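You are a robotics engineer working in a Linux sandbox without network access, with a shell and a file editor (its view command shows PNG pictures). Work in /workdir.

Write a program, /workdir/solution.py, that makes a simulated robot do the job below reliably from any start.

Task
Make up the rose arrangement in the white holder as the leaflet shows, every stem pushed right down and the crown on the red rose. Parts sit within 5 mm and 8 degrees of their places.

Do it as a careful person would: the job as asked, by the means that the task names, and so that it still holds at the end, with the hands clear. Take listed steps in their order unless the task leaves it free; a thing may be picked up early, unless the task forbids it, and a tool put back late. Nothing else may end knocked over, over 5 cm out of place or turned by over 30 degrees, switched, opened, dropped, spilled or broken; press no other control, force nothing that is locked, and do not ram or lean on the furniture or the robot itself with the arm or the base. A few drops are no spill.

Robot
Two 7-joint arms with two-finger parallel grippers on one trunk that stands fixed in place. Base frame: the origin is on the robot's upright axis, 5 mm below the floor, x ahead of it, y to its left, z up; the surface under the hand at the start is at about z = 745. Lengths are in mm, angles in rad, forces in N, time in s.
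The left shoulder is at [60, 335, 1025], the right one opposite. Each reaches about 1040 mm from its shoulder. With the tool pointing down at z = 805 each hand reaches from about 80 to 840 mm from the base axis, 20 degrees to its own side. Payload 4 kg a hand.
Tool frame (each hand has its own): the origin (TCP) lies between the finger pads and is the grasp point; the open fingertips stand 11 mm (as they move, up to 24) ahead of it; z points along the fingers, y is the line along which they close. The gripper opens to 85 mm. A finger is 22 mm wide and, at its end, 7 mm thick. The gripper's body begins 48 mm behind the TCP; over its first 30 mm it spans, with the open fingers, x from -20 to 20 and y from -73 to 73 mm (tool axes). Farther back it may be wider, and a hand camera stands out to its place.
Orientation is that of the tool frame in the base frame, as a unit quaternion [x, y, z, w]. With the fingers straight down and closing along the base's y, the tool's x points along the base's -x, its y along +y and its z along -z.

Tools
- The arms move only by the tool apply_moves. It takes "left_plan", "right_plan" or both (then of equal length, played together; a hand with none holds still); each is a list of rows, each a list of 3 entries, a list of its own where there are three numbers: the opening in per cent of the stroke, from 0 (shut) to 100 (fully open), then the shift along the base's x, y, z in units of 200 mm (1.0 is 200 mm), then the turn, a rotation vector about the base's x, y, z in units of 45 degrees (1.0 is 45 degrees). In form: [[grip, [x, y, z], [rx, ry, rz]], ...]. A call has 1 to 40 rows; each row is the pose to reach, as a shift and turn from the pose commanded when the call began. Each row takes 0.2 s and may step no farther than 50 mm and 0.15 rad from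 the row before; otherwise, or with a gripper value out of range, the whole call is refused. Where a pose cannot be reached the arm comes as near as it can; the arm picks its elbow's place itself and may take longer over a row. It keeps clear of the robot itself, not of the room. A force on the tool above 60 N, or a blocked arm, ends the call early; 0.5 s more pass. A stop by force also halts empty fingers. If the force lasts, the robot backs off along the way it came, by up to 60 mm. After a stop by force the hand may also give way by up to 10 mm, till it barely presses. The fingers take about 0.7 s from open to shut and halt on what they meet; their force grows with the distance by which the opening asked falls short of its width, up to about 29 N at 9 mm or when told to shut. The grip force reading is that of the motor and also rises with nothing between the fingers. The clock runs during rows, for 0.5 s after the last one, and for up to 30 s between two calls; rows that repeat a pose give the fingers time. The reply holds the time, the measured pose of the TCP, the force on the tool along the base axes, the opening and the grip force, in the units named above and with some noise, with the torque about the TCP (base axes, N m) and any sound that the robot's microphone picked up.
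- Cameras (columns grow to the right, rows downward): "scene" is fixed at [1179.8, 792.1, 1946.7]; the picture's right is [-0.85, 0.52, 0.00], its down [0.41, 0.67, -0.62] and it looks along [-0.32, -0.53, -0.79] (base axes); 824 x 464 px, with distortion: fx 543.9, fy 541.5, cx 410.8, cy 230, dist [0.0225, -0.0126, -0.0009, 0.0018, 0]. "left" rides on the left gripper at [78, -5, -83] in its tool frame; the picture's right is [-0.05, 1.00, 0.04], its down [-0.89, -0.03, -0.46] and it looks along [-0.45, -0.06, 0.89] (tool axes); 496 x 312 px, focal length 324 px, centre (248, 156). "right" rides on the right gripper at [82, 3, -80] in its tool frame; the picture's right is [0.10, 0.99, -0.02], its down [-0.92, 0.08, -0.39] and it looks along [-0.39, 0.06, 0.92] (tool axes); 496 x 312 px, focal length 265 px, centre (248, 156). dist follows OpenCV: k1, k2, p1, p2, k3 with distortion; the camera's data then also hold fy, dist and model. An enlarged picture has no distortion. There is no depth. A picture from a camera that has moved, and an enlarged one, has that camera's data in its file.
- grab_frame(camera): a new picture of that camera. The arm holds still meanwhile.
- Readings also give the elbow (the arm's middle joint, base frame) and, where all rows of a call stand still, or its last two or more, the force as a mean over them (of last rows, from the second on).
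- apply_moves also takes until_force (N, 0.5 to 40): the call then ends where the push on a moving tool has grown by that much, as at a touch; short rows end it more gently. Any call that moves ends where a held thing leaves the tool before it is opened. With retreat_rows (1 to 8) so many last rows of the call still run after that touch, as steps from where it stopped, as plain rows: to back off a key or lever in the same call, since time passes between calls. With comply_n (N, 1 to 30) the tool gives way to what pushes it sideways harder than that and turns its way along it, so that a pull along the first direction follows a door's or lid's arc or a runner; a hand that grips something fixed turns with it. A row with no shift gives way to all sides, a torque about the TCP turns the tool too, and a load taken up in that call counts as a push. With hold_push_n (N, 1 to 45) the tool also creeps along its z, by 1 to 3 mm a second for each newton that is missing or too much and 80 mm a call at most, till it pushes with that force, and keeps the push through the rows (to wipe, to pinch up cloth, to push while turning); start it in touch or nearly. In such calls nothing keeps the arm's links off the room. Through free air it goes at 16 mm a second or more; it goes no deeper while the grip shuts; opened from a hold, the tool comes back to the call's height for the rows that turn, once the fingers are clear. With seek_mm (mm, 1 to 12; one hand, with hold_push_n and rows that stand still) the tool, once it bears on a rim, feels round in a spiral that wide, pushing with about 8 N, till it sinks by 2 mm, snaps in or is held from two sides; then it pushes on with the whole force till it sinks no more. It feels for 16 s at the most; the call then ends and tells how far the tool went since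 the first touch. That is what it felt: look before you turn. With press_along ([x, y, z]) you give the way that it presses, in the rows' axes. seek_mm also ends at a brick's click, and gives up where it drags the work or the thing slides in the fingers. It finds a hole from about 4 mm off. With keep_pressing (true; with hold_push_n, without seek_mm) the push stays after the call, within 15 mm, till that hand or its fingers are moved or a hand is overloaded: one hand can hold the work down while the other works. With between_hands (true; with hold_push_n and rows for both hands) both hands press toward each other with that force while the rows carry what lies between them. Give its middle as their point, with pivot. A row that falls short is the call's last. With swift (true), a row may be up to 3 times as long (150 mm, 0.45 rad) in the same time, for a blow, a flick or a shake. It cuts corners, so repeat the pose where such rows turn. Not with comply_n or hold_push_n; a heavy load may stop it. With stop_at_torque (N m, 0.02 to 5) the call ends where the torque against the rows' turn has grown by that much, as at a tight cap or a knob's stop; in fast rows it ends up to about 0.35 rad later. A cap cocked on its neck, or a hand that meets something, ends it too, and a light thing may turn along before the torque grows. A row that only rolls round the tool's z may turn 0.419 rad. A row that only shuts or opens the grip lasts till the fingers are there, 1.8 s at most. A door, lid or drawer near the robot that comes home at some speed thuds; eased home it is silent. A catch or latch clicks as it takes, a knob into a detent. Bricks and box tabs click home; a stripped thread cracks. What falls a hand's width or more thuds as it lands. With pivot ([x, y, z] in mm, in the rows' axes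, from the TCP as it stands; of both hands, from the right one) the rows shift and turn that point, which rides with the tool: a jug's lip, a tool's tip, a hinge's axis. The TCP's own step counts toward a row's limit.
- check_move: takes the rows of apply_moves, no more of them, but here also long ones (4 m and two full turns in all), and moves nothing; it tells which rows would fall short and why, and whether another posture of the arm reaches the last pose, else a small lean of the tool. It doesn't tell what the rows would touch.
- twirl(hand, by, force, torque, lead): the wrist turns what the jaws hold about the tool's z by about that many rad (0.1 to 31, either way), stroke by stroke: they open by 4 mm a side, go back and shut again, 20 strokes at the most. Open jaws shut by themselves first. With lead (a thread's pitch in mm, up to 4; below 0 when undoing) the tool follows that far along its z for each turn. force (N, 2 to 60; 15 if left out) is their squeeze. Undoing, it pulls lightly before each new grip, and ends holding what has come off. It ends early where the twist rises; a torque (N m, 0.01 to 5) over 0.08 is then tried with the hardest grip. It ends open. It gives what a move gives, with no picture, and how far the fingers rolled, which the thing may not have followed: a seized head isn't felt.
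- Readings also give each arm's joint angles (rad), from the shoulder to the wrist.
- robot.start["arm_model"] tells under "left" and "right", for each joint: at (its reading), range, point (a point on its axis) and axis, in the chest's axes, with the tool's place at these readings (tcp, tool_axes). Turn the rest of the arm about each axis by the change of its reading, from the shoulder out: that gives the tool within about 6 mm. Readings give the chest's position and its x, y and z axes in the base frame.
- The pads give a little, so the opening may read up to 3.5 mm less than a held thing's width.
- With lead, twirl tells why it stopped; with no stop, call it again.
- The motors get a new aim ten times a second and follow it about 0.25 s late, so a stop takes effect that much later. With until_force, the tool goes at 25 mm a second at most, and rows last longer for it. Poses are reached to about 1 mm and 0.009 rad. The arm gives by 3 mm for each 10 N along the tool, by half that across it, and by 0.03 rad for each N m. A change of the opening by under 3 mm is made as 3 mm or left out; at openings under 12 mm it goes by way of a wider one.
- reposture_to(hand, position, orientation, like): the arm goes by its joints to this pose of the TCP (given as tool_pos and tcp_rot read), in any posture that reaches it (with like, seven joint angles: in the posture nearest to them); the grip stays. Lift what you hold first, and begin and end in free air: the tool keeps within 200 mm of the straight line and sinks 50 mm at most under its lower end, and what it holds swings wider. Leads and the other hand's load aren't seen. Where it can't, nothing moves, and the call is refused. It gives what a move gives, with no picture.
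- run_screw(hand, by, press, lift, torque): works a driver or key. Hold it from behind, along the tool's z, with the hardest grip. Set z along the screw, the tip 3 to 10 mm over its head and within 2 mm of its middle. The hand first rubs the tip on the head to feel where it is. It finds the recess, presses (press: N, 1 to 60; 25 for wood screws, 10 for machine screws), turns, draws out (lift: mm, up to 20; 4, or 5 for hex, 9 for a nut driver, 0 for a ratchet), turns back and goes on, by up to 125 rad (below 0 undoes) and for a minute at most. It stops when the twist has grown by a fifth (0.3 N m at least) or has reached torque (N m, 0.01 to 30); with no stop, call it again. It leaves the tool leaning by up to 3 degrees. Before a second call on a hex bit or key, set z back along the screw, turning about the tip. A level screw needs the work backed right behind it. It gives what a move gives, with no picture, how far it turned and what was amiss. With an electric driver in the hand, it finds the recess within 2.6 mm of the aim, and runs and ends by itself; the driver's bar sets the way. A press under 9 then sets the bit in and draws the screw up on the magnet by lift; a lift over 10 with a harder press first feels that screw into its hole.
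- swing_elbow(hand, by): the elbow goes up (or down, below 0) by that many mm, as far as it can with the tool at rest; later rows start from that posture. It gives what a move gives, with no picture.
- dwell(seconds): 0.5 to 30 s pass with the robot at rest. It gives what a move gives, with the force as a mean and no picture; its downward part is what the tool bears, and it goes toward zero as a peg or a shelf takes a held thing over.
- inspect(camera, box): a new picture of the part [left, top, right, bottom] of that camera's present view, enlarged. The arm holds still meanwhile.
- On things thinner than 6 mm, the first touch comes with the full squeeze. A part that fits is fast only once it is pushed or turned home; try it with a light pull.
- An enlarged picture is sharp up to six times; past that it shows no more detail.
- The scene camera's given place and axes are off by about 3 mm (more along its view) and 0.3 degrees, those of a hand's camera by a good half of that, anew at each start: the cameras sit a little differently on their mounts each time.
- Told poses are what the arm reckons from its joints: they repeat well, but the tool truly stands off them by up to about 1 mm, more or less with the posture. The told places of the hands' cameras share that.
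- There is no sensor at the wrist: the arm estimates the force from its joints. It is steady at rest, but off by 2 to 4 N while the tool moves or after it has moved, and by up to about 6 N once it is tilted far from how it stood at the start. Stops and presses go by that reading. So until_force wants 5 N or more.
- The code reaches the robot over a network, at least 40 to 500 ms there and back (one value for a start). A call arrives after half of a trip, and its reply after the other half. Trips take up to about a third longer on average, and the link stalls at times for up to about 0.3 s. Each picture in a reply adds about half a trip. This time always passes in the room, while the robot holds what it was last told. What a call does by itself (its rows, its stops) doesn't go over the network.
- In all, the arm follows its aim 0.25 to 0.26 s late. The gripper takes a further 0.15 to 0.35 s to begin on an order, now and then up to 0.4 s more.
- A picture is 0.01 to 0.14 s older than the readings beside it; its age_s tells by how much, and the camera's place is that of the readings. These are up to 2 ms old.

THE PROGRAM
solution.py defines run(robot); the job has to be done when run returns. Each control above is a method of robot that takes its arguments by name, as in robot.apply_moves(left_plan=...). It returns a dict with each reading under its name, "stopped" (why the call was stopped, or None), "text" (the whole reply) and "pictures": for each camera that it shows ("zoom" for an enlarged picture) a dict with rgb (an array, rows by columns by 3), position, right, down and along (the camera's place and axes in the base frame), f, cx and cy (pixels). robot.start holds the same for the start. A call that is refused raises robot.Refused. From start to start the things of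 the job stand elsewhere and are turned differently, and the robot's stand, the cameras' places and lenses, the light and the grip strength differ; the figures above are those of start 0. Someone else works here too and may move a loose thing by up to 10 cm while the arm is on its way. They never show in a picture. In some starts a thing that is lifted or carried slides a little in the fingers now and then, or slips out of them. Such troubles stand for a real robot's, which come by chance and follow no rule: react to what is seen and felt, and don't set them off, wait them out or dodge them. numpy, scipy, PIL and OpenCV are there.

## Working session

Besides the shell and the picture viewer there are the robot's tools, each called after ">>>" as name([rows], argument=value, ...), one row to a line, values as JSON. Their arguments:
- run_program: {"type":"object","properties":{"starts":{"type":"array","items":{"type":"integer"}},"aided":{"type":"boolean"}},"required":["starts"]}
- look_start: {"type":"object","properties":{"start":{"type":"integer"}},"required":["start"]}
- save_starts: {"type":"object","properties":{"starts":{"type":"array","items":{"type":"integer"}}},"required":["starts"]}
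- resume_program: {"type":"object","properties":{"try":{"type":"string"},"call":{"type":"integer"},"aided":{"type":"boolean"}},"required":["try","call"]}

Start 0 reads:
time: 0.0
left_tool_pos: [422.9, 180.4, 1115.0]
left_tcp_rot: [0.0, 1.0, 0.0, 0.0]
left_ft_force: [0.0, 0.0, 0.0]
left_ft_torque: [0.0, 0.0, 0.0]
left_width: 85.2
left_grip_force: 0.1
left_joint angles: [-0.044, 0.23, -0.565, 1.412, 0.122, 1.534, 2.628]
left_elbow: [152.9, 341.0, 1435.2]
right_tool_pos: [416.0, -195.8, 1121.8]
right_tcp_rot: [0.0, 1.0, 0.0, 0.0]
right_ft_force: [0.0, 0.0, 0.0]
right_ft_torque: [0.0, 0.0, 0.0]
right_width: 85.2
right_grip_force: 0.1
right_joint angles: [-0.372, 0.276, -0.981, 1.419, 0.227, 1.567, 2.548]
right_elbow: [159.1, -376.8, 1431.0]
chest position: [0.0, -0.0, 1024.9]
chest axes: [[1.0, 0.0003, 0.0], [-0.0003, 1.0, 0.0], [0.0, 0.0, 1.0]]
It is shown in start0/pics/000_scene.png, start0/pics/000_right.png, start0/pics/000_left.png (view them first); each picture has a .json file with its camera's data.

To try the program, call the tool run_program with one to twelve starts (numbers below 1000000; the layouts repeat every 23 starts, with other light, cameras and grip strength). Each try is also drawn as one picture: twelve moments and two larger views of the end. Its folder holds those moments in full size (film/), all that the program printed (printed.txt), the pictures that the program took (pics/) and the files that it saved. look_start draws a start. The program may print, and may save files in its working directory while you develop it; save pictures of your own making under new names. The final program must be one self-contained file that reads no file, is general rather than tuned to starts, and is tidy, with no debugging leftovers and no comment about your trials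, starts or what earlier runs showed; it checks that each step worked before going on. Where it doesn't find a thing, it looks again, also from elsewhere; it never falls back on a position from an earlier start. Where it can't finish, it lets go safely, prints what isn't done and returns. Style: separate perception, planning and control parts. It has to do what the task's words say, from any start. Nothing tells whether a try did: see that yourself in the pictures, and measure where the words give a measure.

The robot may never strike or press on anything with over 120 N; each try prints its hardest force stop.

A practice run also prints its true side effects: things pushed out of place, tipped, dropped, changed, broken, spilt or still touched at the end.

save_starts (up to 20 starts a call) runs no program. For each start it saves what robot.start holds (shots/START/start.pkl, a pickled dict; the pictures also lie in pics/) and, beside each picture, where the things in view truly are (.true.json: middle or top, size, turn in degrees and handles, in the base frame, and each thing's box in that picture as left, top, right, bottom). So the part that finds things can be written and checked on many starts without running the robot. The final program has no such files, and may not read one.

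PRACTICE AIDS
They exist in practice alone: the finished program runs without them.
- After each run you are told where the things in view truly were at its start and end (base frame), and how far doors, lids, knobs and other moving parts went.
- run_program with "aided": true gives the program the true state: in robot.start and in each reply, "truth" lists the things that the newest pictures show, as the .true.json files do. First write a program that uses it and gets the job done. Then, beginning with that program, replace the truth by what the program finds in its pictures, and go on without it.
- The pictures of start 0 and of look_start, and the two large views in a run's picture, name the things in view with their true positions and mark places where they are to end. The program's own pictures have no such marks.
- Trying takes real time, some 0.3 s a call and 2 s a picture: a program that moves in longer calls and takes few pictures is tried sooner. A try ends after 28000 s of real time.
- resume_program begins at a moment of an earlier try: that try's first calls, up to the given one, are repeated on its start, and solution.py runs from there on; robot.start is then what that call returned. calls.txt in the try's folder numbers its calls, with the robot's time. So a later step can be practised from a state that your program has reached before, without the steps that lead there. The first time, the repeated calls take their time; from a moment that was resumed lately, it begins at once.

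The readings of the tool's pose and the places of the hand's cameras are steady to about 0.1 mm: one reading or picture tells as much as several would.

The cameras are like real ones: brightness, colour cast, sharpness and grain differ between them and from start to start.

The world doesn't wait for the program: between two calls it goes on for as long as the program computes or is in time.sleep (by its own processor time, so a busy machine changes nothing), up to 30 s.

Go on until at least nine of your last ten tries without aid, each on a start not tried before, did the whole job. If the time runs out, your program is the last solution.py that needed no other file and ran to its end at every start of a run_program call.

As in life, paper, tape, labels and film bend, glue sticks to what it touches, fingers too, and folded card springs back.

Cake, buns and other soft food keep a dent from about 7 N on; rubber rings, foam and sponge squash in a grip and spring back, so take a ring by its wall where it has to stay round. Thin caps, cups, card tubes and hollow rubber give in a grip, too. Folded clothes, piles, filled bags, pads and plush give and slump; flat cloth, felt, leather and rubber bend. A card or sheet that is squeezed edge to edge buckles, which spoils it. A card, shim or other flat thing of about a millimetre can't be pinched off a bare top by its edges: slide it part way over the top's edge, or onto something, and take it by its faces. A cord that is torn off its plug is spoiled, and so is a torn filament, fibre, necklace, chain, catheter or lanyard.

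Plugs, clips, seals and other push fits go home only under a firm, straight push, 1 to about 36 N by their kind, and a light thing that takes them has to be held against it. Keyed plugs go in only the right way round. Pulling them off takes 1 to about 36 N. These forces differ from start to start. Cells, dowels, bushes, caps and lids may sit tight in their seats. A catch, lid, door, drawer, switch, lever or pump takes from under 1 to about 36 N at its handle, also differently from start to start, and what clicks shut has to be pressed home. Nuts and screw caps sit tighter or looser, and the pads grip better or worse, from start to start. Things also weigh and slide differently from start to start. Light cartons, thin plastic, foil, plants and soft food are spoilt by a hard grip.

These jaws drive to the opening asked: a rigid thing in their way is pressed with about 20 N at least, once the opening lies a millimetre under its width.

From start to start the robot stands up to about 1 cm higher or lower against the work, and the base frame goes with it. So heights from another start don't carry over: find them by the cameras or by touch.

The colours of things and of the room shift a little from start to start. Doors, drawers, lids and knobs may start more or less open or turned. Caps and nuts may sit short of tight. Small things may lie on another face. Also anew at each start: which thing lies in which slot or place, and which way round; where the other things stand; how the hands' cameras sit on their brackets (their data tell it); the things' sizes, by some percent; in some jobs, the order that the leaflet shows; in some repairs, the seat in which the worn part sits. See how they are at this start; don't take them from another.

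```bash
cd /workdir; ls -laR . | head -50; cat start0/pics/*.json; nproc; free -g; python3 -c "import cv2, scipy, numpy; print(cv2.__version__, scipy.__version__, numpy.__version__)"
```

```text
.:
total 16
drwxr-xr-x  4 agent agent 4096 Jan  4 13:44 .
drwxr-xr-x 22 root  root  4096 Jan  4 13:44 ..
drwxr-xr-x  2 agent agent 4096 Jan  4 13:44 pics
drwxr-xr-x  3 agent agent 4096 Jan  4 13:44 start0

./pics:
total 8
drwxr-xr-x 2 agent agent 4096 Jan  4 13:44 .
drwxr-xr-x 4 agent agent 4096 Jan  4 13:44 ..

./start0:
total 12
drwxr-xr-x 3 agent agent 4096 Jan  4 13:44 .
drwxr-xr-x 4 agent agent 4096 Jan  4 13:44 ..
drwxr-xr-x 2 agent agent 4096 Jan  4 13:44 pics

./start0/pics:
total 1020
drwxr-xr-x 2 agent agent   4096 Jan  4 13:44 .
drwxr-xr-x 3 agent agent   4096 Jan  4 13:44 ..
-rw-r--r-- 1 agent agent    198 Jan  1  1970 000_left.json
-rw-r--r-- 1 agent agent 221574 Jan  1  1970 000_left.png
-rw-r--r-- 1 agent agent    195 Jan  1  1970 000_right.json
-rw-r--r-- 1 agent agent 246904 Jan  1  1970 000_right.png
-rw-r--r-- 1 agent agent    274 Jan  1  1970 000_scene.json
-rw-r--r-- 1 agent agent 545496 Jan  1  1970 000_scene.png
{"position": [345.5, 174.3, 1198.3], "right": [0.0527, 0.9978, -0.0416], "down": [0.8888, -0.0278, 0.4574], "along": [0.4552, -0.0611, -0.8883], "f": 323.8, "cx": 248.0, "cy": 156.0, "age_s": 0.081}{"position": [334.5, -192.6, 1202.8], "right": [-0.0978, 0.995, 0.0209], "down": [0.917, 0.0819, 0.3903], "along": [0.3866, 0.0574, -0.9205], "f": 264.9, "cx": 248.0, "cy": 156.0, "age_s": 0.073}{"position": [1179.8, 792.1, 1946.7], "right": [-0.8542, 0.5199, 0.0], "down": [0.4096, 0.673, -0.6158], "along": [-0.3202, -0.526, -0.7879], "f": 543.9, "cx": 410.8, "cy": 230.0, "fy": 541.5, "dist": [0.0225, -0.0126, -0.0009, 0.0018, 0], "model": "radial", "age_s":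 0.101}2
               total        used        free      shared  buff/cache   available
Mem:               3           0           3           0           0           3
Swap:              0           0           0
4.12.0 1.16.1 2.3.5
```

View /workdir/start0/pics/000_scene.png

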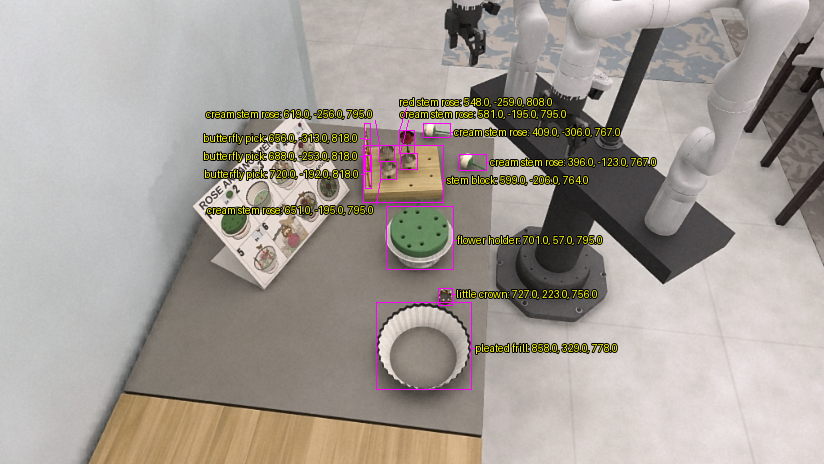

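View /workdir/start0/pics/000_right.png

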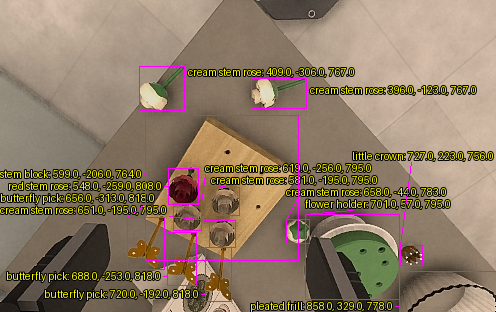

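View /workdir/start0/pics/000_left.png

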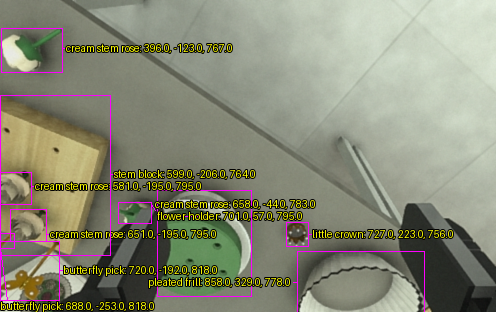

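>>> save_starts(starts=[0,1,2,3,4,5,6,7,8,9,10,11,12,13,14,15,16,17,18,19])

```text
shots/0: start.pkl, pics/000_scene.true.json, pics/000_right.true.json, pics/000_left.true.json
shots/1: start.pkl, pics/000_scene.true.json, pics/000_right.true.json, pics/000_left.true.json
shots/2: start.pkl, pics/000_scene.true.json, pics/000_right.true.json, pics/000_left.true.json
shots/3: start.pkl, pics/000_scene.true.json, pics/000_right.true.json, pics/000_left.true.json
shots/4: start.pkl, pics/000_scene.true.json, pics/000_right.true.json, pics/000_left.true.json
shots/5: start.pkl, pics/000_scene.true.json, pics/000_right.true.json, pics/000_left.true.json
shots/6: start.pkl, pics/000_scene.true.json, pics/000_right.true.json, pics/000_left.true.json
shots/7: start.pkl, pics/000_scene.true.json, pics/000_right.true.json, pics/000_left.true.json
shots/8: start.pkl, pics/000_scene.true.json, pics/000_right.true.json, pics/000_left.true.json
shots/9: start.pkl, pics/000_scene.true.json, pics/000_right.true.json, pics/000_left.true.json
shots/10: start.pkl, pics/000_scene.true.json, pics/000_right.true.json, pics/000_left.true.json
shots/11: start.pkl, pics/000_scene.true.json, pics/000_right.true.json, pics/000_left.true.json
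shots/12: start.pkl, pics/000_scene.true.json, pics/000_right.true.json, pics/000_left.true.json
shots/13: start.pkl, pics/000_scene.true.json, pics/000_right.true.json, pics/000_left.true.json
shots/14: start.pkl, pics/000_scene.true.json, pics/000_right.true.json, pics/000_left.true.json
shots/15: start.pkl, pics/000_scene.true.json, pics/000_right.true.json, pics/000_left.true.json
shots/16: start.pkl, pics/000_scene.true.json, pics/000_right.true.json, pics/000_left.true.json
shots/17: start.pkl, pics/000_scene.true.json, pics/000_right.true.json, pics/000_left.true.json
shots/18: start.pkl, pics/000_scene.true.json, pics/000_right.true.json, pics/000_left.true.json
shots/19: start.pkl, pics/000_scene.true.json, pics/000_right.true.json, pics/000_left.true.json
```

>>> save_starts(starts=[20,21,22,23,24,25])

```text
shots/20: start.pkl, pics/000_scene.true.json, pics/000_right.true.json, pics/000_left.true.json
shots/21: start.pkl, pics/000_scene.true.json, pics/000_right.true.json, pics/000_left.true.json
shots/22: start.pkl, pics/000_scene.true.json, pics/000_right.true.json, pics/000_left.true.json
shots/23: start.pkl, pics/000_scene.true.json, pics/000_right.true.json, pics/000_left.true.json
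shots/24: start.pkl, pics/000_scene.true.json, pics/000_right.true.json, pics/000_left.true.json
shots/25: start.pkl, pics/000_scene.true.json, pics/000_right.true.json, pics/000_left.true.json
```

```bash
cd /workdir; cat shots/0/pics/000_scene.true.json; echo; cat shots/0/pics/000_right.true.json; echo; python3 -c "
import pickle
s=pickle.load(open('shots/0/start.pkl','rb'))
for k,v in s.items():
    if k=='pictures':
        for c,p in v.items():
            print(c,{a:(b if a!='rgb' else b.shape) for a,b in p.items()})
    else: print(k,':',v)
"
```

```text
{"time_s": 0.0, "things": [{"name": "flower holder", "centre": [701.0, 57.0, 795.0], "size": [180.0, 180.0, 99.0], "yaw": -56.0, "tilt": 0, "foot_top_z": [745.0, 844.0], "box": [386, 206, 453, 269]}, {"name": "pleated frill", "centre": [858.0, 329.0, 778.0], "size": [218.0, 218.0, 66.0], "yaw": -150.0, "tilt": 0, "foot_top_z": [745.0, 811.0], "box": [376, 302, 471, 389]}, {"name": "cream stem rose", "centre": [396.0, -123.0, 767.0], "size": [44.0, 44.0, 89.0], "yaw": 24.0, "tilt": 90, "foot_top_z": [745.0, 790.0], "box": [459, 154, 486, 170]}, {"name": "cream stem rose", "centre": [409.0, -306.0, 767.0], "size": [44.0, 44.0, 89.0], "yaw": -133.0, "tilt": 90, "foot_top_z": [739.0, 794.0], "box": [423, 123, 450, 137]}, {"name": "cream stem rose", "centre": [658.0, -44.0, 783.0], "size": [44.0, 44.0, 89.0], "yaw": 163.0, "tilt": 137, "foot_top_z": [732.0, 834.0]}, {"name": "cream stem rose", "centre": [581.0, -195.0, 795.0], "size": [44.0, 44.0, 89.0], "yaw": 162.0, "tilt": 5, "foot_top_z": [748.0, 842.0], "box": [400, 153, 417, 169]}, {"name": "cream stem rose", "centre": [651.0, -195.0, 795.0], "size": [44.0, 44.0, 89.0], "yaw": -63.0, "tilt": 2, "foot_top_z": [750.0, 841.0], "box": [380, 161, 396, 179]}, {"name":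 "cream stem rose", "centre": [619.0, -256.0, 795.0], "size": [44.0, 44.0, 89.0], "yaw": -6.0, "tilt": 2, "foot_top_z": [750.0, 841.0], "box": [379, 145, 394, 161]}, {"name": "red stem rose", "centre": [548.0, -259.0, 808.0], "size": [44.0, 44.0, 114.0], "yaw": -111.0, "tilt": 3, "foot_top_z": [750.0, 865.0], "box": [399, 130, 414, 153]}, {"name": "butterfly pick", "centre": [720.0, -192.0, 818.0], "size": [49.0, 5.0, 134.0], "yaw": -118.0, "tilt": 3, "foot_top_z": [751.0, 885.0], "box": [365, 155, 371, 188]}, {"name": "butterfly pick", "centre": [688.0, -253.0, 818.0], "size": [49.0, 5.0, 134.0], "yaw": -118.0, "tilt": 3, "foot_top_z": [751.0, 885.0], "box": [364, 139, 370, 171]}, {"name": "butterfly pick", "centre": [656.0, -313.0, 818.0], "size": [49.0, 5.0, 134.0], "yaw": -118.0, "tilt": 3, "foot_top_z": [751.0, 885.0], "box": [364, 123, 370, 155]}, {"name": "little crown", "centre": [727.0, 223.0, 756.0], "size": [36.0, 36.0, 21.0], "yaw": -138.0, "tilt": 0, "foot_top_z": [745.0, 766.0], "box": [438, 288, 452, 305]}, {"name": "stem block", "centre": [599.0, -206.0, 764.0], "size": [189.0, 227.0, 38.0], "yaw": -118.0, "tilt": 0, "foot_top_z": [745.0, 783.0], "box": [363, 145, 443, 202]}]}
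{"time_s": 0.0, "things": [{"name": "flower holder", "centre": [701.0, 57.0, 795.0], "size": [180.0, 180.0, 99.0], "yaw": -56.0, "tilt": 0, "foot_top_z": [745.0, 844.0], "box": [305, 214, 399, 299]}, {"name": "pleated frill", "centre": [858.0, 329.0, 778.0], "size": [218.0, 218.0, 66.0], "yaw": -150.0, "tilt": 0, "foot_top_z": [745.0, 811.0], "box": [399, 271, 496, 312]}, {"name": "cream stem rose", "centre": [396.0, -123.0, 767.0], "size": [44.0, 44.0, 89.0], "yaw": 24.0, "tilt": 90, "foot_top_z": [745.0, 790.0], "box": [251, 78, 306, 108]}, {"name": "cream stem rose", "centre": [409.0, -306.0, 767.0], "size": [44.0, 44.0, 89.0], "yaw": -133.0, "tilt": 90, "foot_top_z": [739.0, 794.0], "box": [139, 66, 184, 110]}, {"name": "cream stem rose", "centre": [658.0, -44.0, 783.0], "size": [44.0, 44.0, 89.0], "yaw": 163.0, "tilt": 137, "foot_top_z": [732.0, 834.0], "box": [286, 219, 309, 243]}, {"name": "cream stem rose", "centre": [581.0, -195.0, 795.0], "size": [44.0, 44.0, 89.0], "yaw": 162.0, "tilt": 5, "foot_top_z": [748.0, 842.0], "box": [211, 187, 239, 215]}, {"name": "cream stem rose", "centre": [651.0, -195.0, 795.0], "size": [44.0, 44.0, 89.0], "yaw": -63.0, "tilt": 2, "foot_top_z": [750.0, 841.0], "box": [209, 220, 235, 247]}, {"name": "cream stem rose", "centre": [619.0, -256.0, 795.0], "size": [44.0, 44.0, 89.0], "yaw": -6.0, "tilt": 2, "foot_top_z": [750.0, 841.0], "box": [173, 203, 201, 230]}, {"name": "red stem rose", "centre": [548.0, -259.0, 808.0], "size": [44.0, 44.0, 114.0], "yaw": -111.0, "tilt": 3, "foot_top_z": [750.0, 865.0], "box": [168, 168, 198, 204]}, {"name": "butterfly pick", "centre": [720.0, -192.0, 818.0], "size": [49.0, 5.0, 134.0], "yaw": -118.0, "tilt": 3, "foot_top_z": [751.0, 885.0], "box": [205, 247, 231, 301]}, {"name": "butterfly pick",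 "centre": [688.0, -253.0, 818.0], "size": [49.0, 5.0, 134.0], "yaw": -118.0, "tilt": 3, "foot_top_z": [751.0, 885.0], "box": [167, 232, 196, 285]}, {"name": "butterfly pick", "centre": [656.0, -313.0, 818.0], "size": [49.0, 5.0, 134.0], "yaw": -118.0, "tilt": 3, "foot_top_z": [751.0, 885.0], "box": [127, 217, 164, 269]}, {"name": "little crown", "centre": [727.0, 223.0, 756.0], "size": [36.0, 36.0, 21.0], "yaw": -138.0, "tilt": 0, "foot_top_z": [745.0, 766.0], "box": [400, 245, 422, 265]}, {"name": "stem block", "centre": [599.0, -206.0, 764.0], "size": [189.0, 227.0, 38.0], "yaw": -118.0, "tilt": 0, "foot_top_z": [745.0, 783.0], "box": [145, 115, 298, 260]}]}
stopped : None
text : time: 0.0
left_tool_pos: [422.9, 180.4, 1115.0]
left_tcp_rot: [0.0, 1.0, 0.0, 0.0]
left_ft_force: [0.0, 0.0, 0.0]
left_ft_torque: [0.0, 0.0, 0.0]
left_width: 85.2
left_grip_force: 0.1
left_joint angles: [-0.044, 0.23, -0.565, 1.412, 0.122, 1.534, 2.628]
left_elbow: [152.9, 341.0, 1435.2]
right_tool_pos: [416.0, -195.8, 1121.8]
right_tcp_rot: [0.0, 1.0, 0.0, 0.0]
right_ft_force: [0.0, 0.0, 0.0]
right_ft_torque: [0.0, 0.0, 0.0]
right_width: 85.2
right_grip_force: 0.1
right_joint angles: [-0.372, 0.276, -0.981, 1.419, 0.227, 1.567, 2.548]
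right_elbow: [159.1, -376.8, 1431.0]
chest position: [0.0, -0.0, 1024.9]
chest axes: [[1.0, 0.0003, 0.0], [-0.0003, 1.0, 0.0], [0.0, 0.0, 1.0]]
time : 0.0
left_tool_pos : [422.9, 180.4, 1115.0]
left_tcp_rot : [0.0, 1.0, 0.0, 0.0]
left_ft_force : [0.0, 0.0, 0.0]
left_ft_torque : [0.0, 0.0, 0.0]
left_width : 85.2
left_grip_force : 0.1
left_joint angles : [-0.044, 0.23, -0.565, 1.412, 0.122, 1.534, 2.628]
left_elbow : [152.9, 341.0, 1435.2]
right_tool_pos : [416.0, -195.8, 1121.8]
right_tcp_rot : [0.0, 1.0, 0.0, 0.0]
right_ft_force : [0.0, 0.0, 0.0]
right_ft_torque : [0.0, 0.0, 0.0]
right_width : 85.2
right_grip_force : 0.1
right_joint angles : [-0.372, 0.276, -0.981, 1.419, 0.227, 1.567, 2.548]
right_elbow : [159.1, -376.8, 1431.0]
chest position : [0.0, -0.0, 1024.9]
chest axes : [[1.0, 0.0003, 0.0], [-0.0003, 1.0, 0.0], [0.0, 0.0, 1.0]]
scene {'position': array([1179.8,  792.1, 1946.7]), 'right': array([-0.8542,  0.5199,  0.    ]), 'down': array([ 0.4096,  0.673 , -0.6158]), 'along': array([-0.3202, -0.526 , -0.7879]), 'f': 543.9, 'cx': 410.8, 'cy': 230.0, 'fy': 541.5, 'dist': array([ 0.0225, -0.0126, -0.0009,  0.0018,  0.    ]), 'model': 'radial', 'age_s': 0.101, 'rgb': (464, 824, 3)}
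right {'position': array([ 334.5, -192.6, 1202.8]), 'right': array([-0.0978,  0.995 ,  0.0209]), 'down': array([0.917 , 0.0819, 0.3903]), 'along': array([ 0.3866,  0.0574, -0.9205]), 'f': 264.9, 'cx': 248.0, 'cy': 156.0, 'age_s': 0.073, 'rgb': (312, 496, 3)}
left {'position': array([ 345.5,  174.3, 1198.3]), 'right': array([ 0.0527,  0.9978, -0.0416]), 'down': array([ 0.8888, -0.0278,  0.4574]), 'along': array([ 0.4552, -0.0611, -0.8883]), 'f': 323.8, 'cx': 248.0, 'cy': 156.0, 'age_s': 0.081, 'rgb': (312, 496, 3)}
arm_model : {'left': {'at': [-0.04451, 0.23108, -0.56531, 1.41145, 0.12252, 1.53467, 2.62864], 'range': [[-3.05433, 3.05433], [-2.19911, 2.19911], [-3.05433, 3.05433], [0.03491, 2.53073], [-3.05433, 3.05433], [-2.04204, 2.04204], [-3.05433, 3.05433]], 'point': [[60.0, 330.0, -128.4], [59.8, 335.4, 0.0], [107.6, 343.9, 204.8], [152.7, 340.5, 410.4], [331.0, 232.7, 403.5], [423.2, 180.6, 399.7], [423.0, 180.3, 232.2]], 'axis': [[0.0, 0.0, -1.0], [-0.0445, 0.999, 0.0], [0.2288, 0.0102, 0.9734], [0.4834, 0.8668, -0.1227], [0.8706, -0.4907, -0.0365], [0.491, 0.8712, -0.0006], [-0.0006, -0.0004, -1.0]], 'slides': [False, False, False, False, False, False, False], 'tcp': [422.9, 180.3, 90.2], 'tool_axes': [[-1.0, 0.0004, 0.0006], [0.0004, 1.0, -0.0004], [-0.0006, -0.0004, -1.0]]}, 'right': {'at': [-0.37106, 0.27541, -0.9814, 1.41895, 0.22742, 1.56678, 2.54801], 'range': [[-3.05433, 3.05433], [-2.19911, 2.19911], [-3.05433, 3.05433], [0.03491, 2.53073], [-3.05433, 3.05433], [-2.04204, 2.04204], [-3.05433, 3.05433]], 'point': [[60.0, -330.0, -128.4], [58.1, -335.0, 0.0], [109.1, -361.7, 202.5], [158.9, -377.3, 406.3], [328.2, -255.6, 407.0], [415.9, -196.2, 406.6], [415.8, -195.9, 239.1]], 'axis': [[0.0, 0.0, 1.0], [0.3625, 0.932, 0.0], [-0.2534, 0.0986, -0.9623], [-0.5441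, 0.808, 0.2261], [-0.829, -0.5593, 0.0039], [-0.5593, 0.829, 0.0005], [0.0001, -0.0005, 1.0]], 'slides': [False, False, False, False, False, False, False], 'tcp': [415.8, -195.9, 97.1], 'tool_axes': [[-1.0, 0.0, 0.0001], [0.0, 1.0, 0.0005], [-0.0001, 0.0005, -1.0]]}}
```

```bash
cd /workdir; mkdir -p viz; python3 -c "
import cv2, numpy as np
for g in range(0,24,6):
    ims=[cv2.imread(f'shots/{i}/pics/000_scene.png') for i in range(g,g+6)]
    for i,im in enumerate(ims): cv2.putText(im,str(g+i),(10,30),0,1,(0,0,255),2)
    print([im.shape for im in ims])
    cv2.imwrite(f'viz/scenes{g}.png',np.vstack([np.hstack(ims[i:i+2]) for i in (0,2,4)]))
"
```

```text
[(464, 824, 3), (464, 824, 3), (464, 824, 3), (464, 824, 3), (464, 824, 3), (464, 824, 3)]
[(464, 824, 3), (464, 824, 3), (464, 824, 3), (464, 824, 3), (464, 824, 3), (464, 824, 3)]
[(464, 824, 3), (464, 824, 3), (464, 824, 3), (464, 824, 3), (464, 824, 3), (464, 824, 3)]
[(464, 824, 3), (464, 824, 3), (464, 824, 3), (464, 824, 3), (464, 824, 3), (464, 824, 3)]
```

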